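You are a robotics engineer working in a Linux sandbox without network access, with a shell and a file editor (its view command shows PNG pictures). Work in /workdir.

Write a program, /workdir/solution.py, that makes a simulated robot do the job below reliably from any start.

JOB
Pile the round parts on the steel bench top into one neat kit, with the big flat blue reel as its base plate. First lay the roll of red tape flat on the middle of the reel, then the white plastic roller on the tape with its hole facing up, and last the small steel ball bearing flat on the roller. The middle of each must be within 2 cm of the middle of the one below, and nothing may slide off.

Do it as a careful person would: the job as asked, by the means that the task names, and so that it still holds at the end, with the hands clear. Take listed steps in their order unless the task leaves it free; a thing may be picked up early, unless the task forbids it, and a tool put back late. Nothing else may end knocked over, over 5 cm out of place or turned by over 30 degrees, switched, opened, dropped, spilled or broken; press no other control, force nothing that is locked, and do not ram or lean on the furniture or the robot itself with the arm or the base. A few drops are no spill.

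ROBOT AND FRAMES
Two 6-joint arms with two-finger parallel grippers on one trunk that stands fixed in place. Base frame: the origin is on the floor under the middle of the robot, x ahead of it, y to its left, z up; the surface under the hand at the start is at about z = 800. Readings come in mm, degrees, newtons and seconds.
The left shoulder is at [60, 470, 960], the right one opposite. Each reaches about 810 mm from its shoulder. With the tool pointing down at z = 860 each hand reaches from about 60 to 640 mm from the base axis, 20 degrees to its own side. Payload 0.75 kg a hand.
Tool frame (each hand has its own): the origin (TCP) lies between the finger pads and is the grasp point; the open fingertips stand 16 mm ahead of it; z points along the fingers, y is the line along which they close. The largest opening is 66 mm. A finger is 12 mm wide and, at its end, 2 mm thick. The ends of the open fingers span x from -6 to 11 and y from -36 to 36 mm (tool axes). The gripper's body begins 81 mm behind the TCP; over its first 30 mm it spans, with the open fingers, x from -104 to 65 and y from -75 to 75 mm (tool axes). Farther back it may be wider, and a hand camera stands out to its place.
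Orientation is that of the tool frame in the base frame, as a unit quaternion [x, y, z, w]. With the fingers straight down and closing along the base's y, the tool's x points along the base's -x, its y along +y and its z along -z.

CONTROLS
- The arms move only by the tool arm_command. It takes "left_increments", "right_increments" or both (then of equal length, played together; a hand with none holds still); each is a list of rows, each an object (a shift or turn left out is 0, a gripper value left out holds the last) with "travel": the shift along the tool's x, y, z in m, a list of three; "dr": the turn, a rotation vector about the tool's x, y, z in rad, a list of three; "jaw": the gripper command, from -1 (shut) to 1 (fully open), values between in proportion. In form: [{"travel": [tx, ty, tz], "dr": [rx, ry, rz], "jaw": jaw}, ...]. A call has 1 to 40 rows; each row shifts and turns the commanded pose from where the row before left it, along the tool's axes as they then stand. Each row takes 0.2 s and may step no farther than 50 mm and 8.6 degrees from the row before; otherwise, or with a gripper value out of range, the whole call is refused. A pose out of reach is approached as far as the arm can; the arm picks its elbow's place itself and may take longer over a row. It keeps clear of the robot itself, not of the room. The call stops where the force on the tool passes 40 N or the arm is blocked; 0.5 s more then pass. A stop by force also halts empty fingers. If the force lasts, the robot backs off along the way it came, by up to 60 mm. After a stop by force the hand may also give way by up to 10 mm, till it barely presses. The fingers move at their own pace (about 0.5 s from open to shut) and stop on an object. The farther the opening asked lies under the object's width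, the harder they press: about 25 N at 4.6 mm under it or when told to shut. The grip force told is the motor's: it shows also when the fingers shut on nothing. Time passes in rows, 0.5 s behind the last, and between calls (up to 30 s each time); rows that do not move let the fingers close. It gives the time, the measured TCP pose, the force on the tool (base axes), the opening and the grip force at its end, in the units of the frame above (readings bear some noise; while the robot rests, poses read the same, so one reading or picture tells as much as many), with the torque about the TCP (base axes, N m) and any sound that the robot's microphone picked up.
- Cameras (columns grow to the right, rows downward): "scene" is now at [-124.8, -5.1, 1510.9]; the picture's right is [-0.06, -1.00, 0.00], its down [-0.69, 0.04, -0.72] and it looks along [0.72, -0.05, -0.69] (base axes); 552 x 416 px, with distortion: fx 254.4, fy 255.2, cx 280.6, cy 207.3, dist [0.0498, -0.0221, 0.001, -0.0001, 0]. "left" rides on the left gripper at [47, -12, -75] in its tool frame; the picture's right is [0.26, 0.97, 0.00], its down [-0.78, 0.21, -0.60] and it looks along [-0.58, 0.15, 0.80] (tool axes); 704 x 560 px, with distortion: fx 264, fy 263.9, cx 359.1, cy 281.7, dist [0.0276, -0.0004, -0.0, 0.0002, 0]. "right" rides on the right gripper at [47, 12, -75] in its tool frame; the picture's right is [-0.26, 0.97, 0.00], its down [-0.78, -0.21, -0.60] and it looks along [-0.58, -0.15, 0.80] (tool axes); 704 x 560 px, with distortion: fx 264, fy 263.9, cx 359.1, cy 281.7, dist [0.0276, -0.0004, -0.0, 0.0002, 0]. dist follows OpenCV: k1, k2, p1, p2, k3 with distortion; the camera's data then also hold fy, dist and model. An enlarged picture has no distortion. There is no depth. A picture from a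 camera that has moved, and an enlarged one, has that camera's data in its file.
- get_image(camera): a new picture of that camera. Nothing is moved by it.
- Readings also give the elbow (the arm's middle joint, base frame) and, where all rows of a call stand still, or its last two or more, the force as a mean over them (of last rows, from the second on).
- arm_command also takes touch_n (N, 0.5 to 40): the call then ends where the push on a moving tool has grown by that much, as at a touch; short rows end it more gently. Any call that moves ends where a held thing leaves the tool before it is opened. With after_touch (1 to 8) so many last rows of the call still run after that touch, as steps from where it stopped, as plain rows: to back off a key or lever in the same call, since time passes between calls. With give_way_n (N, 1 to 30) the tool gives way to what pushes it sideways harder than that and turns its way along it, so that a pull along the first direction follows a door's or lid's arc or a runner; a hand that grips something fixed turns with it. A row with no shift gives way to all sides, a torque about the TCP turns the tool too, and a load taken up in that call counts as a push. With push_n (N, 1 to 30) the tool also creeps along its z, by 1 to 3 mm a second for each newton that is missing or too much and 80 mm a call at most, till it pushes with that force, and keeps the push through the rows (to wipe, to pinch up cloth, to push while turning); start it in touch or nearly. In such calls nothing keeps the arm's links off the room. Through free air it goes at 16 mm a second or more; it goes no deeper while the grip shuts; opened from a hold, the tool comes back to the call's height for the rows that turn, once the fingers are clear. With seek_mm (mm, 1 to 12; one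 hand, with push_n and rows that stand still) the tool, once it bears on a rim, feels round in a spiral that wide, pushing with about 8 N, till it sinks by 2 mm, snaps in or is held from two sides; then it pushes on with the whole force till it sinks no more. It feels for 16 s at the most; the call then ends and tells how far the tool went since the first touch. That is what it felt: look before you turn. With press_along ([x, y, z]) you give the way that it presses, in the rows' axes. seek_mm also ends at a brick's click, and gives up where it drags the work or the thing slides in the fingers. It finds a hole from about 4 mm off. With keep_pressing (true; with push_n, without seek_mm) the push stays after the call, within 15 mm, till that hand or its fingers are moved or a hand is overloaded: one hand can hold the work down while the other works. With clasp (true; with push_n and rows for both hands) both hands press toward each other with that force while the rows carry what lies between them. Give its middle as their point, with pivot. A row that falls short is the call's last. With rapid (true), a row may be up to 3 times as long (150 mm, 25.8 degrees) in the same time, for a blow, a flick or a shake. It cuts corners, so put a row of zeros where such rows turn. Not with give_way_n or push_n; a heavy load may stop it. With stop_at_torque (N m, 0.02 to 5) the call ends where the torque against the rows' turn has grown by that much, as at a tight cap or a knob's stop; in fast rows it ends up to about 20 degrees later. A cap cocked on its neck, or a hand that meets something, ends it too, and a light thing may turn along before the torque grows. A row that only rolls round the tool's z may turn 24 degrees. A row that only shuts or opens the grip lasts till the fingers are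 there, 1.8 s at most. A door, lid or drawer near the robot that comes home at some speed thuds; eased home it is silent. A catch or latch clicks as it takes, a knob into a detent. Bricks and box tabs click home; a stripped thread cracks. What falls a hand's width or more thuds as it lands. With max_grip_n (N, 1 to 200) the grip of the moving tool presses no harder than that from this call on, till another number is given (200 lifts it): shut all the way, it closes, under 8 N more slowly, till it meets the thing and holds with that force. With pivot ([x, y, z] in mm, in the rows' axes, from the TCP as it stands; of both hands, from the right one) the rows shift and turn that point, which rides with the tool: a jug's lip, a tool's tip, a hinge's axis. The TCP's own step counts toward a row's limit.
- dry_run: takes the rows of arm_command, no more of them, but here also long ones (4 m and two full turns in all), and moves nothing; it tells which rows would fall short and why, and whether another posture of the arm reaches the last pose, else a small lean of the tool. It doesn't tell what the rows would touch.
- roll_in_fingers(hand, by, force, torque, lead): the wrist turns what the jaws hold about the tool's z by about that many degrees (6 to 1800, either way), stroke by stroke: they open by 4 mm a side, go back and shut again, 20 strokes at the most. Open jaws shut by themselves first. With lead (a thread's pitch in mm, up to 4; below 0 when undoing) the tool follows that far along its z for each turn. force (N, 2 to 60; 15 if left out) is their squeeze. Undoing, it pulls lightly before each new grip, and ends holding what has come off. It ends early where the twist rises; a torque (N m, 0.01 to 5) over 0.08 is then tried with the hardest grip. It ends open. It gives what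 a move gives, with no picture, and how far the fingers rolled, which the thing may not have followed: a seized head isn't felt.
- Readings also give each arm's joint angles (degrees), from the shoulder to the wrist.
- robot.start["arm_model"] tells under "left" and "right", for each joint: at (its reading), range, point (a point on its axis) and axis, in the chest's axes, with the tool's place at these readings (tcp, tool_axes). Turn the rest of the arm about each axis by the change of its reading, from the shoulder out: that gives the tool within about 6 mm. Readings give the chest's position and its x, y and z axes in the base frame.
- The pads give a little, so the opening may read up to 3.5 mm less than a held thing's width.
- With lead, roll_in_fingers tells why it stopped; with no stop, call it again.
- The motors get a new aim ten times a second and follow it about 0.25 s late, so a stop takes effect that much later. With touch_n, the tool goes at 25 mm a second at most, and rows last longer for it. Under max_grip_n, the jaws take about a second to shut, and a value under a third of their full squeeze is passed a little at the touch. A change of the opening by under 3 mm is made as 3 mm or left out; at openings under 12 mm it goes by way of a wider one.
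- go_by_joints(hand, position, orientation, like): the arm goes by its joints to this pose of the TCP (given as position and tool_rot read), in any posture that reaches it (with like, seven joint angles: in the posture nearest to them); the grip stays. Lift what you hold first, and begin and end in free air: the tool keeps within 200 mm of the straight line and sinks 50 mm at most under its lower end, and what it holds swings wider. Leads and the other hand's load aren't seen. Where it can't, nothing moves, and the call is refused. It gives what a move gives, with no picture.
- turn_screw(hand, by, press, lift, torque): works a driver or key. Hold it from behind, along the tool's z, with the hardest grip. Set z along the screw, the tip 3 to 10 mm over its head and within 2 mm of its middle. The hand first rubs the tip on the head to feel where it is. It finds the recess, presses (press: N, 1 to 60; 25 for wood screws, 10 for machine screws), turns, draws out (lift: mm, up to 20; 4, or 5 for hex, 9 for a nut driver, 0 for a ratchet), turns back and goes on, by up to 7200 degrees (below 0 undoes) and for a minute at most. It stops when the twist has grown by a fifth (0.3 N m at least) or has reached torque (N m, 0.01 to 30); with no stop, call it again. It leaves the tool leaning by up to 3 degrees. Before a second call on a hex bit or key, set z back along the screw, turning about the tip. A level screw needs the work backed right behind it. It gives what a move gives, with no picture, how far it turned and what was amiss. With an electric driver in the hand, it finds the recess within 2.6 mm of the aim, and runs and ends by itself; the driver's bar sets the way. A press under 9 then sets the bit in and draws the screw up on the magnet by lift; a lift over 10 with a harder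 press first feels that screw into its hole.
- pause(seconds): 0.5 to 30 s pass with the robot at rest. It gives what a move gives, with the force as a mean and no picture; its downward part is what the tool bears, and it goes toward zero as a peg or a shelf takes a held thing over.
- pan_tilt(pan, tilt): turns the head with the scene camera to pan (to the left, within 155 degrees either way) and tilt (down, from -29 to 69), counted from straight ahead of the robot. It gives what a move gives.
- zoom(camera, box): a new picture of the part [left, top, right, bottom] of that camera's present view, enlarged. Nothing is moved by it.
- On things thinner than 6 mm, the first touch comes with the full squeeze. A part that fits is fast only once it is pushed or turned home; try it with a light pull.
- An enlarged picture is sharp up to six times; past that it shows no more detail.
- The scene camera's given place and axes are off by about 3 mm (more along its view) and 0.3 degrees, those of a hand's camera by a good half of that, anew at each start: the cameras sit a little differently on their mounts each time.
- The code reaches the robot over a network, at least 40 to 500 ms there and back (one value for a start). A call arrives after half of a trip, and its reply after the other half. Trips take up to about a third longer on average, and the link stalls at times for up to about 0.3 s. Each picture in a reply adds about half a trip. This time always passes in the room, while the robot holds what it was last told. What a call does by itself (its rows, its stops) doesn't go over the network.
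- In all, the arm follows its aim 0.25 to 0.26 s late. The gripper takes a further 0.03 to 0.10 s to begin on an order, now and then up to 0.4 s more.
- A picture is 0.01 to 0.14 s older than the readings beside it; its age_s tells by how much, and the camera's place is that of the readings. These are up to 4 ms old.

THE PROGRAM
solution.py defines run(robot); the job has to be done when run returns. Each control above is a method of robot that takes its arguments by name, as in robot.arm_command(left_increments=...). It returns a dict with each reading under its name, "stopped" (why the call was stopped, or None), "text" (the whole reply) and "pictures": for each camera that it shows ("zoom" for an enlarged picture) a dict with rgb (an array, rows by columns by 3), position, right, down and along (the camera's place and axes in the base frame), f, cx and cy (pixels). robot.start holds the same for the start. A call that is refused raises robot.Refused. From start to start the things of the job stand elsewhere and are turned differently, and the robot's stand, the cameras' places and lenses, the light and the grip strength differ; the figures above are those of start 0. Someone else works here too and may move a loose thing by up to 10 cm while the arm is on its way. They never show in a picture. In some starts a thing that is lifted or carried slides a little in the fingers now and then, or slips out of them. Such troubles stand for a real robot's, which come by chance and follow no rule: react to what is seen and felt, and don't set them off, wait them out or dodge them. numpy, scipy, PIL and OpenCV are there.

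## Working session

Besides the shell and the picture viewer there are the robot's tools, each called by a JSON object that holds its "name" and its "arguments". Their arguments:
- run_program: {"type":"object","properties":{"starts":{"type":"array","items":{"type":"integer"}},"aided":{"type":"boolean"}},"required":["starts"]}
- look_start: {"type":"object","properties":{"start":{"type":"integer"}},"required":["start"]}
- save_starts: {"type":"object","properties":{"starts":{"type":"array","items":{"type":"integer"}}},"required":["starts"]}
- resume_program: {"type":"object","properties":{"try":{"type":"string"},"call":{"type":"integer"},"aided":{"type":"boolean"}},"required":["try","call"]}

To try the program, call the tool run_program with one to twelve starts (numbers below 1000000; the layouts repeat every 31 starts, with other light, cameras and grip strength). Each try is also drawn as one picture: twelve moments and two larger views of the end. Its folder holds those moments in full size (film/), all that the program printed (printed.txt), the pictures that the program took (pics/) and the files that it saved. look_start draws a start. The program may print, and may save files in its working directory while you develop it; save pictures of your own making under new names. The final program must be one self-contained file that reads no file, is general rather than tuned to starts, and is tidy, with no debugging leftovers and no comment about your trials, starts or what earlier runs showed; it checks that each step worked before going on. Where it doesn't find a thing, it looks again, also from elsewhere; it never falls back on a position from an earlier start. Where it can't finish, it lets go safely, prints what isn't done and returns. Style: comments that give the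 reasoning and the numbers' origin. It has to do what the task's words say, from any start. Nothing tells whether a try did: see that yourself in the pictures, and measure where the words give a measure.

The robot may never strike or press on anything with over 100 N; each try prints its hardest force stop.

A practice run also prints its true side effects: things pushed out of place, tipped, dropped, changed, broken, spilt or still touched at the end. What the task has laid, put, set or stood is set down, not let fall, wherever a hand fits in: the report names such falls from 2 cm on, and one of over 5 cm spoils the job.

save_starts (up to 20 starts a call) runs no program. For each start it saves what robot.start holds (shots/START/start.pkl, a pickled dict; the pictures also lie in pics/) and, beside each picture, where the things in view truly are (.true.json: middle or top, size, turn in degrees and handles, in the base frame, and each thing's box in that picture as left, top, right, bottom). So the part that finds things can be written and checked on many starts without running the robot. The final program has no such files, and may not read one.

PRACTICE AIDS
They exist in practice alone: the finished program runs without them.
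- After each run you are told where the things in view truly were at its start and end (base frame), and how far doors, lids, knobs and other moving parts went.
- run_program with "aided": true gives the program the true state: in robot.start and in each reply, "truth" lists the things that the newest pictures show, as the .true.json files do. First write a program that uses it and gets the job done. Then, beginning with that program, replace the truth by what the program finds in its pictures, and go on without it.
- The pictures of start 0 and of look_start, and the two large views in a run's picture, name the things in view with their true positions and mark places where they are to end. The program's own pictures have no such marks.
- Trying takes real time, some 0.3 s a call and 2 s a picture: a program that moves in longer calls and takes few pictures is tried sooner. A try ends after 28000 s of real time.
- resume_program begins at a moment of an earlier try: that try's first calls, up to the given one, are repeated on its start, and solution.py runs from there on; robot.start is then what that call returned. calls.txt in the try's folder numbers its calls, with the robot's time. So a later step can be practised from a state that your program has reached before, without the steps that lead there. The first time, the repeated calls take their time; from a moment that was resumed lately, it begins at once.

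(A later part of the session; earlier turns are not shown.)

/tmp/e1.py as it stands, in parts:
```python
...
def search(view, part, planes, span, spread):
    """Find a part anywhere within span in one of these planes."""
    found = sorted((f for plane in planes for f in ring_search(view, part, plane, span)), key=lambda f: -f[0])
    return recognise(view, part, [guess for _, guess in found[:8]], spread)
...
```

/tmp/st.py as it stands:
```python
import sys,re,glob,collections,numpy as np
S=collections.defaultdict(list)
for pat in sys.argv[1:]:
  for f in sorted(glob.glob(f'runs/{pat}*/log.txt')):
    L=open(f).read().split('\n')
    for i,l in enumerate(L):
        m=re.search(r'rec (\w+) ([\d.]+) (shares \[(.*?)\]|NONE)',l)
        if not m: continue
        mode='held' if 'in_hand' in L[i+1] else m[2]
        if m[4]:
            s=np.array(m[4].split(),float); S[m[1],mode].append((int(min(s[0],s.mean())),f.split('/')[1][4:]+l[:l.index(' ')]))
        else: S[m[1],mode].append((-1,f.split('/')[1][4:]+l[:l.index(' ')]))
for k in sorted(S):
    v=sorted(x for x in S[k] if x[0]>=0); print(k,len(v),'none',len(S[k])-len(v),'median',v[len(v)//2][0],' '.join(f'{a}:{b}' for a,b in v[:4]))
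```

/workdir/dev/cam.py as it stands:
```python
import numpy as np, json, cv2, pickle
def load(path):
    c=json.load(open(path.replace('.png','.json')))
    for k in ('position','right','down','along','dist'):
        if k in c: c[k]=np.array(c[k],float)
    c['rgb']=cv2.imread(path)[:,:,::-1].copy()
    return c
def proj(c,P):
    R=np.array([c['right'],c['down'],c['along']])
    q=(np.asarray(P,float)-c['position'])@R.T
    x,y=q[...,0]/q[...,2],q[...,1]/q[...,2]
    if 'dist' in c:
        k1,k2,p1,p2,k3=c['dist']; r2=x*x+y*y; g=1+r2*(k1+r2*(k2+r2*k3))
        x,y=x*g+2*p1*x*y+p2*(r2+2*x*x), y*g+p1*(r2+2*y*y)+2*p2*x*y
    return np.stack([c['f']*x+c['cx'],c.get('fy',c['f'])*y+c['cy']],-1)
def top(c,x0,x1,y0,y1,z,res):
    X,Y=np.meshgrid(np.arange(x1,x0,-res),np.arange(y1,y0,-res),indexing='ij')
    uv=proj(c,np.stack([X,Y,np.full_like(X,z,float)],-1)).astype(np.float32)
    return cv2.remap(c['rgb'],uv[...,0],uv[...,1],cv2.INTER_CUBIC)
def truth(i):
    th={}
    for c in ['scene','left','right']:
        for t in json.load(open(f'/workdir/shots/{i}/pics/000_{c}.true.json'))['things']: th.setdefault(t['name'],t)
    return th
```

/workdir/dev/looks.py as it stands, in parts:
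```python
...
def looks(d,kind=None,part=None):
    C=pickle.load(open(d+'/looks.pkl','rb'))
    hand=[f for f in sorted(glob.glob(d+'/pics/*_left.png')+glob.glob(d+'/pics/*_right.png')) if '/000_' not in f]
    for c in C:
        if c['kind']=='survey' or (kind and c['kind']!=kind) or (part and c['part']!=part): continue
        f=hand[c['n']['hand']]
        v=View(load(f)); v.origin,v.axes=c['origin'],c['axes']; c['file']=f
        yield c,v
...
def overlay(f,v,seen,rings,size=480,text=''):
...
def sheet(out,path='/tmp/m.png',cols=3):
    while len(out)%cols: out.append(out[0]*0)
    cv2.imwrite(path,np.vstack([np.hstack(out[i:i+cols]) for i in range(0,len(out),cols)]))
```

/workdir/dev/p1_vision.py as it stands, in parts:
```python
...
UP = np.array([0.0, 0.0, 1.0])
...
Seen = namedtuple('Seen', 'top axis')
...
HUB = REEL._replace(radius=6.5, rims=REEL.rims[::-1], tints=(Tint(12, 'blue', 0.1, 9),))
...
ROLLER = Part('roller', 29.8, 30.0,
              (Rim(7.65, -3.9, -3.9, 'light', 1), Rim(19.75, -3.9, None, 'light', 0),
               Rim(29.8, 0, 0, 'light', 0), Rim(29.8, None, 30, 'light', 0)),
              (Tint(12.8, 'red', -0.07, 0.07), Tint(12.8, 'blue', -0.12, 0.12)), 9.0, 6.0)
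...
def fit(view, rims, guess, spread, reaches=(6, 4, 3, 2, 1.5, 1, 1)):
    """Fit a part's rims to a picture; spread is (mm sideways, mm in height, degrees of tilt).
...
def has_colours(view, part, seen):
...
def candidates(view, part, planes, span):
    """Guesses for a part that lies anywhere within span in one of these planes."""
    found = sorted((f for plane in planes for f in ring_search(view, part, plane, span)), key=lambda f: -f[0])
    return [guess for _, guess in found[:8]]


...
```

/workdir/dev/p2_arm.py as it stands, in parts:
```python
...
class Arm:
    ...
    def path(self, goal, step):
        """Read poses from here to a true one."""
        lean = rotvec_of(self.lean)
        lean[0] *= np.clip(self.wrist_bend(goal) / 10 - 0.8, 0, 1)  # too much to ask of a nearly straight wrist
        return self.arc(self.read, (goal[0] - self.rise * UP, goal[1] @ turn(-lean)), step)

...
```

{"name": "run_program", "arguments": {"starts": [2,13,14,15,16,17,18,19,20,21,22,23], "aided": true}}

```text
start 2: the program ran to its end; ended at 152 s after 118 calls; force stops 0; side effects: none; picture: runs/012_start2/film.png
truly, at the start (base frame, mm): insulating tape middle [567.0, -171.0, 809.0], turned 131.0 degrees; component reel middle [394.0, -115.0, 806.0], turned -1.0 degrees; idler roller middle [322.0, 21.0, 815.0], turned -98.0 degrees; ball bearing middle [381.0, -297.0, 806.0], turned 157.0 degrees; open paste jar middle [460.0, 377.0, 833.0], turned -90.0 degrees; solder bar middle [373.0, -209.0, 612.0], turned -87.0 degrees; bars drawer middle [479.0, -300.0, 633.0], slid to 0.0 (shut 0.0, open 363.0); solder bar middle [371.0, -390.0, 612.0], turned -88.0 degrees
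truly, at the end (base frame, mm): insulating tape middle [395.0, -112.0, 821.0], turned 141.0 degrees; component reel middle [394.0, -115.0, 806.0], turned -1.0 degrees; idler roller middle [395.0, -114.0, 846.0], turned -113.0 degrees; ball bearing middle [396.0, -110.0, 867.0], turned 175.0 degrees; lid middle [450.0, 617.0, 868.0], turned -80.0 degrees; solder paste jar middle [450.0, 617.0, 836.0], turned -80.0 degrees; open paste jar middle [460.0, 377.0, 833.0], turned -90.0 degrees; lid middle [420.0, 737.0, 868.0], turned -105.0 degrees; solder paste jar middle [420.0, 737.0, 836.0], turned -105.0 degrees; paste stencil middle [449.0, -745.0, 810.0], turned 90.0 degrees; viscometer power switch middle [646.0, 480.0, 846.0], turned to 0.0 degrees (shut 0.0, open 90.0); paste spatula middle [370.0, 595.0, 613.0], turned -96.0 degrees; spatulas drawer middle [479.0, 600.0, 633.0], slid to 0.0 (shut 0.0, open 363.0); solder bar middle [371.0, -390.0, 612.0], turned -88.0 degrees; viscometer spindle middle [740.0, 480.0, 1047.0], turned to 0.0 degrees (shut 0.0, open 360.0); paste stencil middle [750.0, -621.0, 1040.0], turned -90.0 degrees
truly, parts that move: bars drawer slides from 0 (shut) to 363 (open) mm: 0 at the start, 0 to 0 on the way, 0 at the end; viscometer power switch turns from 0 (shut) to 90 (open) degrees: 0 at the start, 0 to 0 on the way, 0 at the end; spatulas drawer slides from 0 (shut) to 363 (open) mm: 0 at the start, 0 to 0 on the way, 0 at the end; viscometer spindle turns from 0 (shut) to 360 (open) degrees: 0 at the start, 0 to 0 on the way, 0 at the end; tension gauge power switch turns from 0 (shut) to 90 (open) degrees: 0 at the start, 0 to 0 on the way, 0 at the end; paste mixer start button slides from 0 (shut) to 4 (open) mm: -0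 at the start, -0 to -0 on the way, -0 at the end
Once more: the tape is no longer where it was.
The kit is complete.

start 13: the program ran to its end; ended at 239 s after 180 calls; force stops 0; side effects: none; picture: runs/012_start13/film.png
truly, at the start (base frame, mm): insulating tape middle [635.0, -346.0, 809.0], turned -152.0 degrees; component reel middle [573.0, -112.0, 806.0], turned 37.0 degrees; idler roller middle [366.0, 108.0, 815.0], turned -83.0 degrees; ball bearing middle [391.0, -205.0, 806.0], turned 20.0 degrees; open paste jar middle [510.0, 400.0, 833.0], turned -90.0 degrees
truly, at the end (base frame, mm): insulating tape middle [569.0, -115.0, 821.0], turned -95.0 degrees; component reel middle [573.0, -112.0, 806.0], turned 37.0 degrees; idler roller middle [573.0, -113.0, 846.0], turned -111.0 degrees; ball bearing middle [575.0, -114.0, 867.0], turned 6.0 degrees; lid middle [500.0, 640.0, 868.0], turned -80.0 degrees; solder paste jar middle [500.0, 640.0, 836.0], turned -80.0 degrees; open paste jar middle [510.0, 400.0, 833.0], turned -90.0 degrees; lid middle [470.0, 760.0, 868.0], turned -105.0 degrees; solder paste jar middle [470.0, 760.0, 836.0], turned -105.0 degrees; paste stencil middle [499.0, -745.0, 810.0], turned 90.0 degrees; paste spatula middle [420.0, 595.0, 613.0], turned -96.0 degrees; viscometer power switch middle [696.0, 480.0, 846.0], turned to 0.0 degrees (shut 0.0, open 90.0); solder bar middle [421.0, -390.0, 612.0], turned -88.0 degrees; spatulas drawer middle [529.0, 600.0, 633.0], slid to 0.0 (shut 0.0, open 363.0)
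truly, parts that move: viscometer power switch turns from 0 (shut) to 90 (open) degrees: 0 at the start, 0 to 0 on the way, 0 at the end; spatulas drawer slides from 0 (shut) to 363 (open) mm: 0 at the start, 0 to 0 on the way, 0 at the end; bars drawer slides from 0 (shut) to 363 (open) mm: 0 at the start, 0 to 0 on the way, 0 at the end; tension gauge power switch turns from 0 (shut) to 90 (open) degrees: 0 at the start, 0 to 0 on the way, 0 at the end
Once more: the tape is no longer where it was.
Once more: the reel is no longer where it was.
Once more: the right arm stopped in row 7 (right hand): the held thing left the tool; the commanded pose is now the measured one.
The kit is complete.

start 14: the program ran to its end; ended at 122 s after 103 calls; force stops 0; side effects: none; picture: runs/012_start14/film.png
truly, at the start (base frame, mm): insulating tape middle [585.0, -281.0, 809.0], turned -94.0 degrees; component reel middle [425.0, -81.0, 806.0], turned 2.0 degrees; idler roller middle [489.0, 181.0, 815.0], turned -176.0 degrees; ball bearing middle [466.0, -389.0, 806.0], turned -100.0 degrees; paste stencil middle [499.0, -695.0, 810.0], turned 90.0 degrees; paste stencil middle [800.0, -571.0, 1040.0], turned -90.0 degrees
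truly, at the end (base frame, mm): insulating tape middle [427.0, -78.0, 821.0], turned -67.0 degrees; component reel middle [425.0, -81.0, 806.0], turned 2.0 degrees; idler roller middle [429.0, -78.0, 846.0], turned 150.0 degrees; ball bearing middle [430.0, -77.0, 867.0], turned -65.0 degrees; lid middle [500.0, 596.0, 868.0], turned -80.0 degrees; solder paste jar middle [500.0, 596.0, 836.0], turned -80.0 degrees; lid middle [470.0, 716.0, 868.0], turned -105.0 degrees; open paste jar middle [510.0, 356.0, 833.0], turned -90.0 degrees; solder paste jar middle [470.0, 716.0, 836.0], turned -105.0 degrees; paste stencil middle [499.0, -695.0, 810.0], turned 90.0 degrees; viscometer power switch middle [696.0, 530.0, 846.0], turned to 0.0 degrees (shut 0.0, open 90.0); paste spatula middle [420.0, 645.0, 613.0], turned -96.0 degrees; solder bar middle [421.0, -340.0, 612.0], turned -88.0 degrees; spatulas drawer middle [529.0, 650.0, 633.0], slid to 0.0 (shut 0.0, open 363.0)
truly, parts that move: viscometer power switch turns from 0 (shut) to 90 (open) degrees: 0 at the start, 0 to 0 on the way, 0 at the end; spatulas drawer slides from 0 (shut) to 363 (open) mm: 0 at the start, 0 to 0 on the way, 0 at the end; bars drawer slides from 0 (shut) to 363 (open) mm: 0 at the start, 0 to 0 on the way, 0 at the end; tension gauge power switch turns from 0 (shut) to 90 (open) degrees: 0 at the start, 0 to 0 on the way, 0 at the end
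The kit is complete.

start 15: the program ran to its end; ended at 217 s after 149 calls; force stops 0; side effects: none; picture: runs/012_start15/film.png
truly, at the start (base frame, mm): insulating tape middle [544.0, -239.0, 809.0], turned 142.0 degrees; component reel middle [614.0, -31.0, 806.0], turned -156.0 degrees; idler roller middle [613.0, 263.0, 815.0], turned -39.0 degrees; ball bearing middle [454.0, -183.0, 806.0], turned 149.0 degrees; open paste jar middle [535.0, 480.0, 833.0], turned -90.0 degrees; viscometer power switch middle [646.0, 480.0, 846.0], turned to 0.0 degrees (shut 0.0, open 90.0)
truly, at the end (base frame, mm): insulating tape middle [615.0, -32.0, 821.0], turned 113.0 degrees; component reel middle [614.0, -31.0, 806.0], turned -156.0 degrees; idler roller middle [618.0, -32.0, 846.0], turned -88.0 degrees; ball bearing middle [619.0, -34.0, 867.0], turned -136.0 degrees; open paste jar middle [535.0, 480.0, 833.0], turned -90.0 degrees; paste stencil middle [449.0, -745.0, 810.0], turned 90.0 degrees; solder paste jar middle [525.0, 720.0, 836.0], turned -80.0 degrees; viscometer power switch middle [646.0, 480.0, 846.0], turned to 0.0 degrees (shut 0.0, open 90.0); paste spatula middle [370.0, 595.0, 613.0], turned -96.0 degrees; solder bar middle [371.0, -390.0, 612.0], turned -88.0 degrees; spatulas drawer middle [479.0, 600.0, 633.0], slid to 0.0 (shut 0.0, open 363.0); solder paste jar middle [495.0, 840.0, 836.0], turned -105.0 degrees; viscometer spindle middle [740.0, 480.0, 1047.0], turned to 0.0 degrees (shut 0.0, open 360.0); bars drawer middle [479.0, -300.0, 633.0], slid to 0.0 (shut 0.0, open 363.0); paste stencil middle [750.0, -621.0, 1040.0], turned -90.0 degrees; paste stencil middle [750.0, -622.0, 896.0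], turned -90.0 degrees
truly, parts that move: viscometer power switch turns from 0 (shut) to 90 (open) degrees: 0 at the start, 0 to 0 on the way, 0 at the end; spatulas drawer slides from 0 (shut) to 363 (open) mm: 0 at the start, 0 to 0 on the way, 0 at the end; viscometer spindle turns from 0 (shut) to 360 (open) degrees: 0 at the start, 0 to 0 on the way, 0 at the end; bars drawer slides from 0 (shut) to 363 (open) mm: 0 at the start, 0 to 0 on the way, 0 at the end; tension gauge power switch turns from 0 (shut) to 90 (open) degrees: 0 at the start, 0 to 0 on the way, 0 at the end; viscometer head slides from 0 (shut) to 56 (open) mm: 0 at the start, 0 to 0 on the way, 0 at the end; paste mixer start button slides from 0 (shut) to 4 (open) mm: -0 at the start, -0 to -0 on the way, -0 at the end
Once more: the bearing is no longer where it was.
The kit is complete.

start 16: the program ran to its end; ended at 261 s after 191 calls; force stops 0; side effects: none; picture: runs/012_start16/film.png
truly, at the start (base frame, mm): insulating tape middle [490.0, -278.0, 809.0], turned -72.0 degrees; component reel middle [549.0, 65.0, 806.0], turned 70.0 degrees; idler roller middle [515.0, 233.0, 815.0], turned -68.0 degrees; ball bearing middle [406.0, -202.0, 806.0], turned 89.0 degrees; solder bar middle [423.0, -159.0, 612.0], turned -87.0 degrees; open paste jar middle [510.0, 459.0, 833.0], turned -90.0 degrees; bars drawer middle [529.0, -250.0, 633.0], slid to 0.0 (shut 0.0, open 363.0); solder bar middle [422.0, -340.0, 612.0], turned -88.0 degrees
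truly, at the end (base frame, mm): insulating tape middle [546.0, 62.0, 821.0], turned -43.0 degrees; component reel middle [549.0, 65.0, 806.0], turned 70.0 degrees; idler roller middle [548.0, 59.0, 846.0], turned -79.0 degrees; ball bearing middle [545.0, 60.0, 867.0], turned 120.0 degrees; open paste jar middle [510.0, 459.0, 833.0], turned -90.0 degrees; lid middle [500.0, 699.0, 868.0], turned -80.0 degrees; solder paste jar middle [500.0, 699.0, 836.0], turned -80.0 degrees; paste stencil middle [499.0, -695.0, 810.0], turned 90.0 degrees; lid middle [470.0, 819.0, 868.0], turned -105.0 degrees; solder paste jar middle [470.0, 819.0, 836.0], turned -105.0 degrees; viscometer power switch middle [696.0, 530.0, 846.0], turned to 0.0 degrees (shut 0.0, open 90.0); paste spatula middle [419.0, 645.0, 613.0], turned -95.0 degrees; solder bar middle [422.0, -340.0, 612.0], turned -88.0 degrees; spatulas drawer middle [529.0, 650.0, 633.0], slid to 0.0 (shut 0.0, open 363.0)
truly, parts that move: bars drawer slides from 0 (shut) to 363 (open) mm: 0 at the start, 0 to 0 on the way, 0 at the end; viscometer power switch turns from 0 (shut) to 90 (open) degrees: 0 at the start, 0 to 0 on the way, 0 at the end; spatulas drawer slides from 0 (shut) to 363 (open) mm: 0 at the start, 0 to 0 on the way, 0 at the end; tension gauge power switch turns from 0 (shut) to 90 (open) degrees: 0 at the start, 0 to 0 on the way, 0 at the end; viscometer spindle turns from 0 (shut) to 360 (open) degrees: 0 at the start, 0 to 0 on the way, 0 at the end
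Once more: the left arm stopped in row 7 (left hand): the held thing left the tool; the commanded pose is now the measured one.
The kit is complete.

start 17: the program ran to its end; ended at 258 s after 195 calls; force stops 0; side effects: none; picture: runs/012_start17/film.png
truly, at the start (base frame, mm): insulating tape middle [667.0, -215.0, 809.0], turned 74.0 degrees; component reel middle [510.0, -55.0, 806.0], turned 3.0 degrees; idler roller middle [562.0, 135.0, 815.0], turned 24.0 degrees; ball bearing middle [484.0, -230.0, 806.0], turned -152.0 degrees; paste stencil middle [499.0, -745.0, 810.0], turned 90.0 degrees; open paste jar middle [510.0, 427.0, 833.0], turned -90.0 degrees
truly, at the end (base frame, mm): insulating tape middle [511.0, -52.0, 821.0], turned 119.0 degrees; component reel middle [510.0, -55.0, 806.0], turned 3.0 degrees; idler roller middle [510.0, -51.0, 846.0], turned 3.0 degrees; ball bearing middle [512.0, -49.0, 867.0], turned -138.0 degrees; open paste jar middle [510.0, 427.0, 833.0], turned -90.0 degrees; lid middle [500.0, 667.0, 868.0], turned -80.0 degrees; solder paste jar middle [500.0, 667.0, 836.0], turned -80.0 degrees; lid middle [470.0, 787.0, 868.0], turned -105.0 degrees; paste stencil middle [499.0, -745.0, 810.0], turned 90.0 degrees; solder paste jar middle [470.0, 787.0, 836.0], turned -105.0 degrees; paste spatula middle [420.0, 595.0, 613.0], turned -96.0 degrees; viscometer power switch middle [696.0, 480.0, 846.0], turned to 0.0 degrees (shut 0.0, open 90.0); solder bar middle [421.0, -390.0, 612.0], turned -88.0 degrees; spatulas drawer middle [529.0, 600.0, 633.0], slid to 0.0 (shut 0.0, open 363.0)
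truly, parts that move: viscometer power switch turns from 0 (shut) to 90 (open) degrees: 0 at the start, 0 to 0 on the way, 0 at the end; spatulas drawer slides from 0 (shut) to 363 (open) mm: 0 at the start, 0 to 0 on the way, 0 at the end; bars drawer slides from 0 (shut) to 363 (open) mm: 0 at the start, 0 to 0 on the way, 0 at the end; tension gauge power switch turns from 0 (shut) to 90 (open) degrees: 0 at the start, 0 to 0 on the way, 0 at the end; viscometer spindle turns from 0 (shut) to 360 (open) degrees: 0 at the start, 0 to 0 on the way, 0 at the end
Once more: the tape is no longer where it was.
Once more: it is not clear how the roller sits in the fingers.
The kit is complete.

start 18: the program ran to its end; ended at 146 s after 115 calls; force stops 0; side effects: none; picture: runs/012_start18/film.png
truly, at the start (base frame, mm): insulating tape middle [515.0, -177.0, 809.0], turned 170.0 degrees; component reel middle [434.0, 82.0, 806.0], turned -153.0 degrees; idler roller middle [483.0, 389.0, 815.0], turned -169.0 degrees; ball bearing middle [368.0, -207.0, 806.0], turned 135.0 degrees; open paste jar middle [460.0, 566.0, 833.0], turned -90.0 degrees; solder bar middle [373.0, -209.0, 612.0], turned -87.0 degrees; viscometer power switch middle [646.0, 480.0, 846.0], turned to 0.0 degrees (shut 0.0, open 90.0); bars drawer middle [479.0, -300.0, 633.0], slid to 0.0 (shut 0.0, open 363.0)
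truly, at the end (base frame, mm): insulating tape middle [432.0, 79.0, 821.0], turned -146.0 degrees; component reel middle [434.0, 82.0, 806.0], turned -153.0 degrees; idler roller middle [432.0, 76.0, 846.0], turned 156.0 degrees; ball bearing middle [432.0, 75.0, 867.0], turned 110.0 degrees; open paste jar middle [460.0, 566.0, 833.0], turned -90.0 degrees; paste stencil middle [449.0, -745.0, 810.0], turned 90.0 degrees; lid middle [450.0, 806.0, 868.0], turned -80.0 degrees; viscometer power switch middle [646.0, 480.0, 846.0], turned to 0.0 degrees (shut 0.0, open 90.0); solder paste jar middle [450.0, 806.0, 836.0], turned -80.0 degrees; paste spatula middle [370.0, 595.0, 613.0], turned -96.0 degrees; solder bar middle [371.0, -390.0, 612.0], turned -88.0 degrees; spatulas drawer middle [479.0, 600.0, 633.0], slid to 0.0 (shut 0.0, open 363.0); viscometer spindle middle [740.0, 480.0, 1047.0], turned to 0.0 degrees (shut 0.0, open 360.0); paste stencil middle [750.0, -621.0, 1040.0], turned -90.0 degrees; bars drawer middle [479.0, -300.0, 633.0], slid to 0.0 (shut 0.0, open 363.0); lid middle [420.0, 926.0, 868.0], turned -105.0 degrees
truly, parts that move: viscometer power switch turns from 0 (shut) to 90 (open) degrees: 0 at the start, 0 to 0 on the way, 0 at the end; bars drawer slides from 0 (shut) to 363 (open) mm: 0 at the start, 0 to 0 on the way, 0 at the end; spatulas drawer slides from 0 (shut) to 363 (open) mm: 0 at the start, 0 to 0 on the way, 0 at the end; viscometer spindle turns from 0 (shut) to 360 (open) degrees: 0 at the start, 0 to 0 on the way, 0 at the end; tension gauge power switch turns from 0 (shut) to 90 (open) degrees: 0 at the start, 0 to 0 on the way, 0 at the end; paste mixer start button slides from 0 (shut) to 4 (open) mm: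 -0 at the start, -0 to -0 on the way, -0 at the end; viscometer head slides from 0 (shut) to 56 (open) mm: 0 at the start, 0 to 0 on the way, 0 at the end
Once more: the tape is no longer where it was.
The kit is complete.

start 19: the program ran to its end; ended at 249 s after 167 calls; force stops 0; side effects: none; picture: runs/012_start19/film.png
truly, at the start (base frame, mm): insulating tape middle [501.0, -414.0, 809.0], turned -33.0 degrees; component reel middle [597.0, -96.0, 806.0], turned -179.0 degrees; idler roller middle [507.0, 129.0, 815.0], turned 38.0 degrees; ball bearing middle [352.0, -373.0, 806.0], turned -123.0 degrees; solder bar middle [371.0, -390.0, 612.0], turned -88.0 degrees; bars drawer middle [479.0, -300.0, 633.0], slid to 0.0 (shut 0.0, open 363.0); solder bar middle [373.0, -209.0, 612.0], turned -87.0 degrees
truly, at the end (base frame, mm): insulating tape middle [597.0, -95.0, 821.0], turned 45.0 degrees; component reel middle [597.0, -96.0, 806.0], turned -179.0 degrees; idler roller middle [599.0, -93.0, 846.0], turned -57.0 degrees; ball bearing middle [598.0, -94.0, 867.0], turned -36.0 degrees; lid middle [450.0, 634.0, 868.0], turned -80.0 degrees; solder paste jar middle [450.0, 634.0, 836.0], turned -80.0 degrees; open paste jar middle [460.0, 394.0, 833.0], turned -90.0 degrees; lid middle [420.0, 754.0, 868.0], turned -105.0 degrees; solder paste jar middle [420.0, 754.0, 836.0], turned -105.0 degrees; paste stencil middle [449.0, -745.0, 810.0], turned 90.0 degrees; viscometer power switch middle [646.0, 480.0, 846.0], turned to 0.0 degrees (shut 0.0, open 90.0); paste spatula middle [370.0, 595.0, 613.0], turned -96.0 degrees; solder bar middle [371.0, -390.0, 612.0], turned -88.0 degrees; spatulas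 drawer middle [479.0, 600.0, 633.0], slid to 0.0 (shut 0.0, open 363.0); viscometer spindle middle [740.0, 480.0, 1047.0], turned to 0.0 degrees (shut 0.0, open 360.0); paste stencil middle [750.0, -621.0, 1040.0], turned -90.0 degrees
truly, parts that move: bars drawer slides from 0 (shut) to 363 (open) mm: 0 at the start, 0 to 0 on the way, 0 at the end; spatulas drawer slides from 0 (shut) to 363 (open) mm: 0 at the start, 0 to 0 on the way, 0 at the end; viscometer spindle turns from 0 (shut) to 360 (open) degrees: 0 at the start, 0 to 0 on the way, 0 at the end; viscometer power switch turns from 0 (shut) to 90 (open) degrees: 0 at the start, 0 to 0 on the way, 0 at the end; tension gauge power switch turns from 0 (shut) to 90 (open) degrees: 0 at the start, 0 to 0 on the way, 0 at the end
Once more: the tape is no longer where it was.
Once more: the right arm stopped in row 5 (right hand): the held thing left the tool; the commanded pose is now the measured one.
The kit is complete.

start 20: the program ran to its end; ended at 153 s after 123 calls; force stops 0; side effects: none; picture: runs/012_start20/film.png
truly, at the start (base frame, mm): insulating tape middle [557.0, -331.0, 809.0], turned 89.0 degrees; component reel middle [436.0, 7.0, 806.0], turned 72.0 degrees; idler roller middle [375.0, 204.0, 815.0], turned 37.0 degrees; ball bearing middle [364.0, -220.0, 806.0], turned 156.0 degrees; bars drawer middle [479.0, -250.0, 633.0], slid to 0.0 (shut 0.0, open 363.0); solder bar middle [371.0, -340.0, 612.0], turned -88.0 degrees; paste stencil middle [750.0, -571.0, 1040.0], turned -90.0 degrees; open paste jar middle [460.0, 438.0, 833.0], turned -90.0 degrees; paste stencil middle [449.0, -695.0, 810.0], turned 90.0 degrees; paste stencil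 middle [764.0, -572.0, 992.0], turned -90.0 degrees; paste stencil middle [750.0, -572.0, 896.0], turned -90.0 degrees; paste stencil middle [770.0, -568.0, 944.0], turned -90.0 degrees; paste stencil middle [770.0, -573.0, 1088.0], turned -90.0 degrees; paste stencil middle [764.0, -571.0, 1136.0], turned -90.0 degrees; solder bar middle [373.0, -159.0, 612.0], turned -87.0 degrees
truly, at the end (base frame, mm): insulating tape middle [435.0, 7.0, 821.0], turned 137.0 degrees; component reel middle [436.0, 7.0, 806.0], turned 72.0 degrees; idler roller middle [436.0, 12.0, 846.0], turned -3.0 degrees; ball bearing middle [435.0, 10.0, 867.0], turned 168.0 degrees; open paste jar middle [460.0, 438.0, 833.0], turned -90.0 degrees; lid middle [450.0, 678.0, 868.0], turned -80.0 degrees; solder paste jar middle [450.0, 678.0, 836.0], turned -80.0 degrees; paste stencil middle [449.0, -695.0, 810.0], turned 90.0 degrees; lid middle [420.0, 798.0, 868.0], turned -105.0 degrees; solder paste jar middle [420.0, 798.0, 836.0], turned -105.0 degrees; viscometer power switch middle [646.0, 530.0, 846.0], turned to 0.0 degrees (shut 0.0, open 90.0); paste spatula middle [370.0, 645.0, 613.0], turned -96.0 degrees; spatulas drawer middle [479.0, 650.0, 633.0], slid to 0.0 (shut 0.0, open 363.0); solder bar middle [371.0, -340.0, 612.0], turned -88.0 degrees; viscometer spindle middle [740.0, 530.0, 1047.0], turned to 0.0 degrees (shut 0.0, open 360.0); paste stencil middle [750.0, -571.0, 1040.0], turned -90.0 degrees
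truly, parts that move: bars drawer slides from 0 (shut) to 363 (open) mm: 0 at the start, 0 to 0 on the way, 0 at the end; viscometer power switch turns from 0 (shut) to 90 (open) degrees: 0 at the start, 0 to 0 on the way, 0 at the end; viscometer spindle turns from 0 (shut) to 360 (open) degrees: 0 at the start, 0 to 0 on the way, 0 at the end; spatulas drawer slides from 0 (shut) to 363 (open) mm: 0 at the start, 0 to 0 on the way, 0 at the end; tension gauge power switch turns from 0 (shut) to 90 (open) degrees: 0 at the start, 0 to 0 on the way, 0 at the end
Once more: the left arm stopped in row 10 (left hand): the held thing left the tool; the commanded pose is now the measured one.
The kit is complete.

start 21: the program ran to its end; ended at 159 s after 121 calls; force stops 0; side effects: none; picture: runs/012_start21/film.png
truly, at the start (base frame, mm): insulating tape middle [456.0, -367.0, 809.0], turned 57.0 degrees; component reel middle [522.0, -148.0, 806.0], turned -150.0 degrees; idler roller middle [461.0, 79.0, 815.0], turned 163.0 degrees; ball bearing middle [376.0, -409.0, 806.0], turned -100.0 degrees; paste stencil middle [449.0, -695.0, 810.0], turned 90.0 degrees; solder bar middle [373.0, -159.0, 612.0], turned -87.0 degrees; open paste jar middle [460.0, 340.0, 833.0], turned -90.0 degrees; paste stencil middle [750.0, -571.0, 1040.0], turned -90.0 degrees; bars drawer middle [479.0, -250.0, 633.0], slid to 0.0 (shut 0.0, open 363.0); paste stencil middle [764.0, -572.0, 992.0], turned -90.0 degrees; paste stencil middle [770.0, -573.0, 1088.0], turned -90.0 degrees; paste stencil middle [764.0, -571.0, 1136.0], turned -90.0 degrees
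truly, at the end (base frame, mm): insulating tape middle [521.0, -150.0, 821.0], turned 85.0 degrees; component reel middle [522.0, -148.0, 806.0], turned -151.0 degrees; idler roller middle [520.0, -146.0, 846.0], turned 166.0 degrees; ball bearing middle [519.0, -148.0, 867.0], turned -63.0 degrees; lid middle [450.0, 580.0, 868.0], turned -80.0 degrees; solder paste jar middle [450.0, 580.0, 836.0], turned -80.0 degrees; lid middle [420.0, 700.0, 868.0], turned -105.0 degrees; solder paste jar middle [420.0, 700.0, 836.0], turned -105.0 degrees; open paste jar middle [460.0, 340.0, 833.0], turned -90.0 degrees; paste stencil middle [449.0, -695.0, 810.0], turned 90.0 degrees; viscometer power switch middle [646.0, 530.0, 846.0], turned to 0.0 degrees (shut 0.0, open 90.0); paste spatula middle [370.0, 645.0, 613.0], turned -96.0 degrees; viscometer spindle middle [740.0, 530.0, 1047.0], turned to 0.0 degrees (shut 0.0, open 360.0); solder bar middle [371.0, -340.0, 612.0], turned -88.0 degrees; spatulas drawer middle [479.0, 650.0, 633.0], slid to 0.0 (shut 0.0, open 363.0); paste stencil middle [750.0, -571.0, 1040.0], turned -90.0 degrees
truly, parts that move: bars drawer slides from 0 (shut) to 363 (open) mm: 0 at the start, 0 to 0 on the way, 0 at the end; viscometer power switch turns from 0 (shut) to 90 (open) degrees: 0 at the start, 0 to 0 on the way, 0 at the end; spatulas drawer slides from 0 (shut) to 363 (open) mm: 0 at the start, 0 to 0 on the way, 0 at the end; viscometer spindle turns from 0 (shut) to 360 (open) degrees: 0 at the start, 0 to 0 on the way, 0 at the end; tension gauge power switch turns from 0 (shut) to 90 (open) degrees: 0 at the start, 0 to 0 on the way, 0 at the end
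Once more: the right arm stopped in row 5 (right hand): the held thing left the tool; the commanded pose is now the measured one.
The kit is complete.

start 22: the program ran to its end; ended at 129 s after 103 calls; force stops 0; side effects: none; picture: runs/012_start22/film.png
truly, at the start (base frame, mm): insulating tape middle [491.0, -284.0, 809.0], turned -5.0 degrees; component reel middle [610.0, -109.0, 806.0], turned -132.0 degrees; idler roller middle [413.0, 145.0, 815.0], turned 59.0 degrees; ball bearing middle [392.0, -279.0, 806.0], turned 96.0 degrees; open paste jar middle [460.0, 376.0, 833.0], turned -90.0 degrees
truly, at the end (base frame, mm): insulating tape middle [613.0, -106.0, 821.0], turned -20.0 degrees; component reel middle [610.0, -109.0, 806.0], turned -132.0 degrees; idler roller middle [611.0, -107.0, 846.0], turned 32.0 degrees; ball bearing middle [613.0, -104.0, 867.0], turned 139.0 degrees; lid middle [450.0, 616.0, 868.0], turned -80.0 degrees; solder paste jar middle [450.0, 616.0, 836.0], turned -80.0 degrees; open paste jar middle [460.0, 376.0, 833.0], turned -90.0 degrees; lid middle [420.0, 736.0, 868.0], turned -105.0 degrees; solder paste jar middle [420.0, 736.0, 836.0], turned -105.0 degrees; viscometer power switch middle [646.0, 430.0, 846.0], turned to 0.0 degrees (shut 0.0, open 90.0); paste stencil middle [449.0, -795.0, 810.0], turned 90.0 degrees; solder bar middle [371.0, -440.0, 612.0], turned -88.0 degrees; paste spatula middle [370.0, 545.0, 613.0], turned -96.0 degrees; spatulas drawer middle [479.0, 550.0, 633.0], slid to 0.0 (shut 0.0, open 363.0); bars drawer middle [479.0, -350.0, 633.0], slid to 0.0 (shut 0.0, open 363.0); viscometer spindle middle [740.0, 430.0, 1047.0], turned to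 0.0 degrees (shut 0.0, open 360.0)
truly, parts that move: viscometer power switch turns from 0 (shut) to 90 (open) degrees: 0 at the start, 0 to 0 on the way, 0 at the end; spatulas drawer slides from 0 (shut) to 363 (open) mm: 0 at the start, 0 to 0 on the way, 0 at the end; viscometer spindle turns from 0 (shut) to 360 (open) degrees: 0 at the start, 0 to 0 on the way, 0 at the end; bars drawer slides from 0 (shut) to 363 (open) mm: 0 at the start, 0 to 0 on the way, 0 at the end; tension gauge power switch turns from 0 (shut) to 90 (open) degrees: 0 at the start, 0 to 0 on the way, 0 at the end; paste mixer start button slides from 0 (shut) to 4 (open) mm: -0 at the start, -0 to -0 on the way, -0 at the end
The kit is complete.

start 23: the program ran to its end; ended at 134 s after 103 calls; force stops 0; side effects: none; picture: runs/012_start23/film.png
truly, at the start (base frame, mm): insulating tape middle [471.0, -209.0, 809.0], turned 52.0 degrees; component reel middle [524.0, -7.0, 806.0], turned 177.0 degrees; idler roller middle [340.0, 178.0, 815.0], turned -90.0 degrees; ball bearing middle [333.0, -65.0, 806.0], turned 156.0 degrees; open paste jar middle [460.0, 447.0, 833.0], turned -90.0 degrees
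truly, at the end (base frame, mm): insulating tape middle [525.0, -6.0, 821.0], turned 38.0 degrees; component reel middle [524.0, -7.0, 806.0], turned 177.0 degrees; idler roller middle [527.0, -11.0, 846.0], turned -49.0 degrees; ball bearing middle [527.0, -10.0, 867.0], turned 170.0 degrees; open paste jar middle [460.0, 447.0, 833.0], turned -90.0 degrees; lid middle [450.0, 687.0, 868.0], turned -80.0 degrees; solder paste jar middle [450.0, 687.0, 836.0], turned -80.0 degrees; paste stencil middle [449.0, -745.0, 810.0], turned 90.0 degrees; lid middle [420.0, 807.0, 868.0], turned -105.0 degrees; viscometer power switch middle [646.0, 480.0, 846.0], turned to 0.0 degrees (shut 0.0, open 90.0); solder paste jar middle [420.0, 807.0, 836.0], turned -105.0 degrees; paste spatula middle [370.0, 595.0, 613.0], turned -96.0 degrees; spatulas drawer middle [479.0, 600.0, 633.0], slid to 0.0 (shut 0.0, open 363.0); solder bar middle [371.0, -390.0, 612.0], turned -88.0 degrees; viscometer spindle middle [740.0, 480.0, 1047.0], turned to 0.0 degrees (shut 0.0, open 360.0); paste stencil middle [750.0, -621.0, 1040.0], turned -90.0 degrees
truly, parts that move: viscometer power switch turns from 0 (shut) to 90 (open) degrees: 0 at the start, 0 to 0 on the way, 0 at the end; spatulas drawer slides from 0 (shut) to 363 (open) mm: 0 at the start, 0 to 0 on the way, 0 at the end; viscometer spindle turns from 0 (shut) to 360 (open) degrees: 0 at the start, 0 to 0 on the way, 0 at the end; bars drawer slides from 0 (shut) to 363 (open) mm: 0 at the start, 0 to 0 on the way, 0 at the end; tension gauge power switch turns from 0 (shut) to 90 (open) degrees: 0 at the start, 0 to 0 on the way, 0 at the end; paste mixer start button slides from 0 (shut) to 4 (open) mm: -0 at the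 start, -0 to -0 on the way, -0 at the end
The kit is complete.
```

```bash
cd /workdir; cat > /tmp/ev.py <<'EOF'
import sys,re,glob,numpy as np
for pat in sys.argv[1:]:
  for f in sorted(glob.glob(f'runs/{pat}/log.txt')):
    print('==',f.split('/')[1])
    for l in open(f):
        l=re.sub(r'\s+',' ',l.strip()); l=re.sub(r' t\d+\]',']',l)
        if 'BENCH' in l: print(re.sub(r'(\d)\.\d?',r'\1',l).replace(' on None','').replace('[ ','[').replace(' ]',']')[:140].split('front')[0])
        elif 'PLAN' in l: print(re.sub(r'(\d)\.\d?(?=[ \]])',r'\1',l))
        elif 'XX' in l: print(l[:110])
        elif 'in_hand' in l:
            d=np.array(re.search(r' d \[(.*?)\]',l)[1].split(),float)
            if np.linalg.norm(d)>2.5 or float(re.search(r'([\d.]+)deg',l)[1])>3: print(l)
        elif 'locate' in l and 'None' in l: print(l[:30])
        elif 'set_down' in l:
            if np.linalg.norm(np.array(re.search(r'goal \[(.*?)\]',l)[1].split(),float))>3: print(l)
EOF
python3 /tmp/ev.py 012_start13 012_start16 012_start17; python3 /tmp/st.py 012
```

```text
== 012_start13
[7] BENCH reel [581 -111 812]; tape [643 -348 819]; roller [372 111 830]; bearing [396 -204 812]; 
[7] PLAN right tape cost 2 tilt 34 yaws -25 0 reel [ 581 -111 812 ]
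[11] locate tape None d None t
[20] BENCH reel [581 -111 812]; tape [717 -345 819]; roller [372 111 830]; bearing [396 -204 812]; 
[20] PLAN right tape cost 16 tilt 42 yaws -25 0 reel [ 581 -111 812 ]
[33] locate reel None d None t
[52] BENCH reel [581 -111 812]; tape [720 -344 819]; roller [372 111 830]; bearing [396 -204 812]; 
[52] PLAN right tape cost 19 tilt 46 yaws -25 25 reel [ 581 -111 812 ]
[67] in_hand [ 8.6 -0.3 12.1] [-71. -0. -70.] d [7.4 0.6 7.4] 1.2deg
[67] locate reel None d None t
[69] XX follow the right arm stopped in row 7 (right hand): the held thing left the tool; the commanded pose i
[79] BENCH reel [581 -111 812]; tape [699 -195 819]; roller [372 111 830]; bearing [396 -204 812]; 
[79] PLAN right tape cost 16 tilt 46 yaws 12 -25 reel [ 581 -111 812 ]
[102] set_down: off goal [-1.4 1.7 -2.1]
[111] BENCH reel [581 -111 812]; tape [577 -114 831] on reel; roller [372 111 830]; bearing [396 -204 812]; 
[111] PLAN right roller cost 1 tilt 34 yaws 0 0 tape [ 577 -114 831 ]
[128] in_hand [ 0.5 -0.4 1.1] [-53. 0. -85.] d [ 3. -0.2 3. ] 1.7deg
[147] BENCH reel [581 -111 812]; tape [577 -114 831] on reel; roller [582 -112 861] on tape; bearing [396 -204 812]; 
[147] PLAN right bearing cost 0 tilt 28 yaws 12 0 roller [ 582 -112 861 ]
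[171] set_down: off goal [-0. -2.7 -1.6]
[180] BENCH reel [581 -111 812]; tape [577 -114 831] on reel; roller [581 -112 861] on tape; bearing [583 -114 873] on roller; 
== 012_start16
[7] BENCH reel [554 62 812]; tape [492 -282 819]; roller [521 231 830]; bearing [408 -205 812]; 
[7] PLAN right tape cost 7 tilt 22 yaws 0 0 None [410 -60 800]
[36] BENCH reel [554 62 812]; tape [411 -62 819]; roller [521 231 830]; bearing [408 -205 812]; 
[36] PLAN left tape cost 0 tilt 28 yaws 0 0 reel [554 62 812 ]
[48] XX follow the left arm stopped in row 7 (left hand): the held thing left the tool; the commanded pose is 
[58] BENCH reel [554 62 812]; tape [464 -33 819]; roller [521 231 830]; bearing [408 -205 812]; 
[58] PLAN left tape cost 7 tilt 42 yaws 40 25 reel [554 62 812 ]
[85] set_down: off goal [ 3.9 -1. 0.6]
[94] BENCH reel [553 62 812]; tape [550 59 831] on reel; roller [521 231 830]; bearing [408 -205 812]; 
[94] PLAN left roller cost 0 tilt 28 yaws 0 0 tape [550 59 831 ]
[128] BENCH reel [553 62 812]; tape [550 59 831] on reel; roller [553 55 861] on tape; bearing [408 -205 812]; 
[128] PLAN right bearing cost 8 tilt 22 yaws 0 0 None [410 -60 800]
[143] in_hand [ 4. -0. 11.1] [-30. -1. -95.] d [1. 0.5 1.8] 4.6deg
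[149] set_down: off goal [0.7 1. 4.8]
[158] BENCH reel [553 62 812]; tape [550 59 831] on reel; roller [554 55 861] on tape; bearing [415 -61 812]; 
[158] PLAN left bearing cost 1 tilt 34 yaws 0 0 roller [554 55 861 ]
[191] BENCH reel [553 62 812]; tape [550 59 831] on reel; roller [551 55 861] on tape; bearing [550 56 873] on roller; 
== 012_start17
[7] BENCH reel [517 -60 812]; tape [676 -221 819]; roller [570 130 830]; bearing [492 -235 812]; 
[7] PLAN right tape cost 2 tilt 34 yaws 0 0 reel [517 -60 812 ]
[11] locate tape None d None t
[20] BENCH reel [517 -60 812]; tape [735 -198 819]; roller [570 130 830]; bearing [491 -235 812]; 
[20] PLAN right tape cost 25 tilt 46 yaws 0 25 reel [517 -60 812 ]
[54] BENCH reel [517 -60 812]; tape [519 -57 831] on reel; roller [570 130 830]; bearing [491 -235 812]; 
[54] PLAN left roller cost 7 tilt 46 yaws -25 0 tape [519 -57 831 ]
[71] XX in_hand it is not clear how the roller sits in the fingers
[81] set_down: off goal [-1. 1.1 -3.6]
[90] BENCH reel [517 -60 812]; tape [519 -57 831] on reel; roller [574 131 830]; bearing [492 -235 812]; 
[90] PLAN left roller cost 10 tilt 22 yaws 0 0 None [440 90 800]
[129] BENCH reel [517 -60 812]; tape [519 -57 831] on reel; roller [447 83 830]; bearing [492 -235 812]; 
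[129] PLAN right roller cost 2 tilt 38 yaws 0 0 tape [519 -57 831 ]
[154] set_down: off goal [-0.9 -2.2 -2.4]
[163] BENCH reel [517 -60 812]; tape [518 -57 831] on reel; roller [518 -56 861] on tape; bearing [491 -235 812]; 
[163] PLAN right bearing cost 0 tilt 28 yaws 0 0 roller [518 -56 861 ]
[195] BENCH reel [517 -60 812]; tape [518 -57 831] on reel; roller [517 -56 861] on tape; bearing [519 -53 873] on roller; 
('bearing', '0.52') 32 none 1 median 97 58:start15[125 90:start15[123 93:start21[96 94:start16[164
('bearing', '0.58') 15 none 0 median 94 88:start15[106 91:start19[119 92:start16[132 92:start16[162
('bearing', '0.7') 66 none 0 median 94 87:start19[135 88:start13[180 88:start19[115 89:start15[117
('bearing', 'held') 25 none 0 median 96 86:start15[132 86:start20[106 86:start2[101 86:start2[99
('reel', '0.58') 12 none 2 median 70 65:start17[35 67:start15[20 67:start21[20 69:start19[33
('reel', '0.7') 66 none 0 median 62 40:start14[103 41:start19[135 42:start19[115 42:start22[103
('roller', '0.52') 46 none 0 median 86 57:start19[90 65:start17[139 68:start17[64 69:start17[62
('roller', '0.58') 30 none 0 median 89 74:start19[86 78:start15[130 82:start19[148 85:start13[115
('roller', '0.7') 54 none 12 median 92 79:start21[59 80:start14[71 81:start15[68 81:start21[38
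('roller', 'held') 28 none 1 median 88 69:start17[69 78:start21[72 81:start20[73 81:start22[52
('tape', '0.52') 36 none 0 median 98 85:start16[66 87:start16[68 87:start16[70 90:start15[15
('tape', '0.58') 29 none 5 median 99 76:start13[128 88:start21[72 92:start17[144 94:start21[11
('tape', '0.7') 39 none 27 median 100 94:start18[20 98:start22[7 99:start13[79 99:start17[20
('tape', 'held') 27 none 0 median 96 87:start16[20 88:start16[75 91:start2[33 92:start16[77
```

```bash
cd /workdir; cat > /tmp/t7.py <<'EOF'
import sys; sys.path.insert(0,'dev')
from looks import *
out=[]
for c,v in looks('runs/012_start13','locate','reel'):
    top=np.array(c['known'])
    g=candidates(v,HUB,[Seen(top+dz*UP,UP) for dz in (0,-10,10)],35)
    print(c['file'],top)
    for x in g[:3]:
        s,sh=fit(v,HUB.rims,x,(15,10,4)); print('  ',x.top,s.top,s.axis*57,sh*100,has_colours(v,HUB,s))
    s,sh=fit(v,HUB.rims,g[0],(15,10,4))
    out.append(overlay(c['file'],v,s,[(88.7,0),(88.7,12),(6.3,0)]))
for c,v in looks('runs/012_start17','held','roller'):
    if c['call'] in (69,71) or len(out)==5:
        p,R=c['pose']; t,a=c['held']; g=Seen(p+R@t,R@a)
        s,sh=fit(v,ROLLER.rims,g,(6,6,8)); print(c['file'],g.top,s.top,sh*100)
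        out.append(overlay(c['file'],v,g,[(7.65,-3.9),(19.75,-3.9),(29.8,0),(29.8,30)]))
sheet(out[:6])
EOF
python3 /tmp/t7.py
```

```text
runs/012_start13/pics/039_right.png [ 581.6 -111.8  812. ]
   [593.6 -89.8 822. ] [597.5 -84.9 818. ] [-3.1 -1.8 56.9] [36.1  5. ] True
   [591.6 -96.8 822. ] [ 586.4 -107.8  830.3] [-3.2  0.1 56.9] [26.4  0. ] True
   [600.6 -79.8 812. ] [598.3 -83.8 817. ] [-5.5 -1.2 56.7] [29.2  5. ] True
runs/012_start13/pics/081_right.png [ 581.6 -111.8  812. ]
   [605.6 -86.8 802. ] [606.2 -90.3 803.6] [ 2.  -0.4 57. ] [38.9  0. ] True
   [ 601.6 -103.8  812. ] [ 602.8 -104.9  811.5] [ 0.6 -4.5 56.8] [34.7  4.8] True
   [ 597.6 -121.8  822. ] [ 599.3 -120.2  820. ] [-0.1 -4.5 56.8] [27.8  7.5] True
runs/012_start13/pics/111_right.png [ 581.3 -111.6  812. ]
   [562.3 -89.6 822. ] [560.9 -89.6 821.5] [-3.  -2.4 56.9] [96.6 56.8] True
   [ 596.3 -145.6  802. ] [ 600.5 -142.9  796.5] [-9.3  3.7 56.1] [29.2 11.1] True
   [ 583.3 -110.6  802. ] [ 592.6 -105.4  793.9] [-0.1 -0.9 57. ] [26.4  7.9] True
runs/012_start17/pics/084_left.png [567.3 -15.4 888.8] [568.5 -15.6 889.5] [ 69.4  92.7  63.9 100. ]
runs/012_start17/pics/086_left.png [514.8 -52.  880.5] [514.3 -51.9 879.8] [51.4 80.5 70.8 89.3]
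runs/012_start17/pics/133_left.png [441.4  89.3 853.2] [442.8  89.2 852.8] [100.   72.1  88.9 100. ]
```

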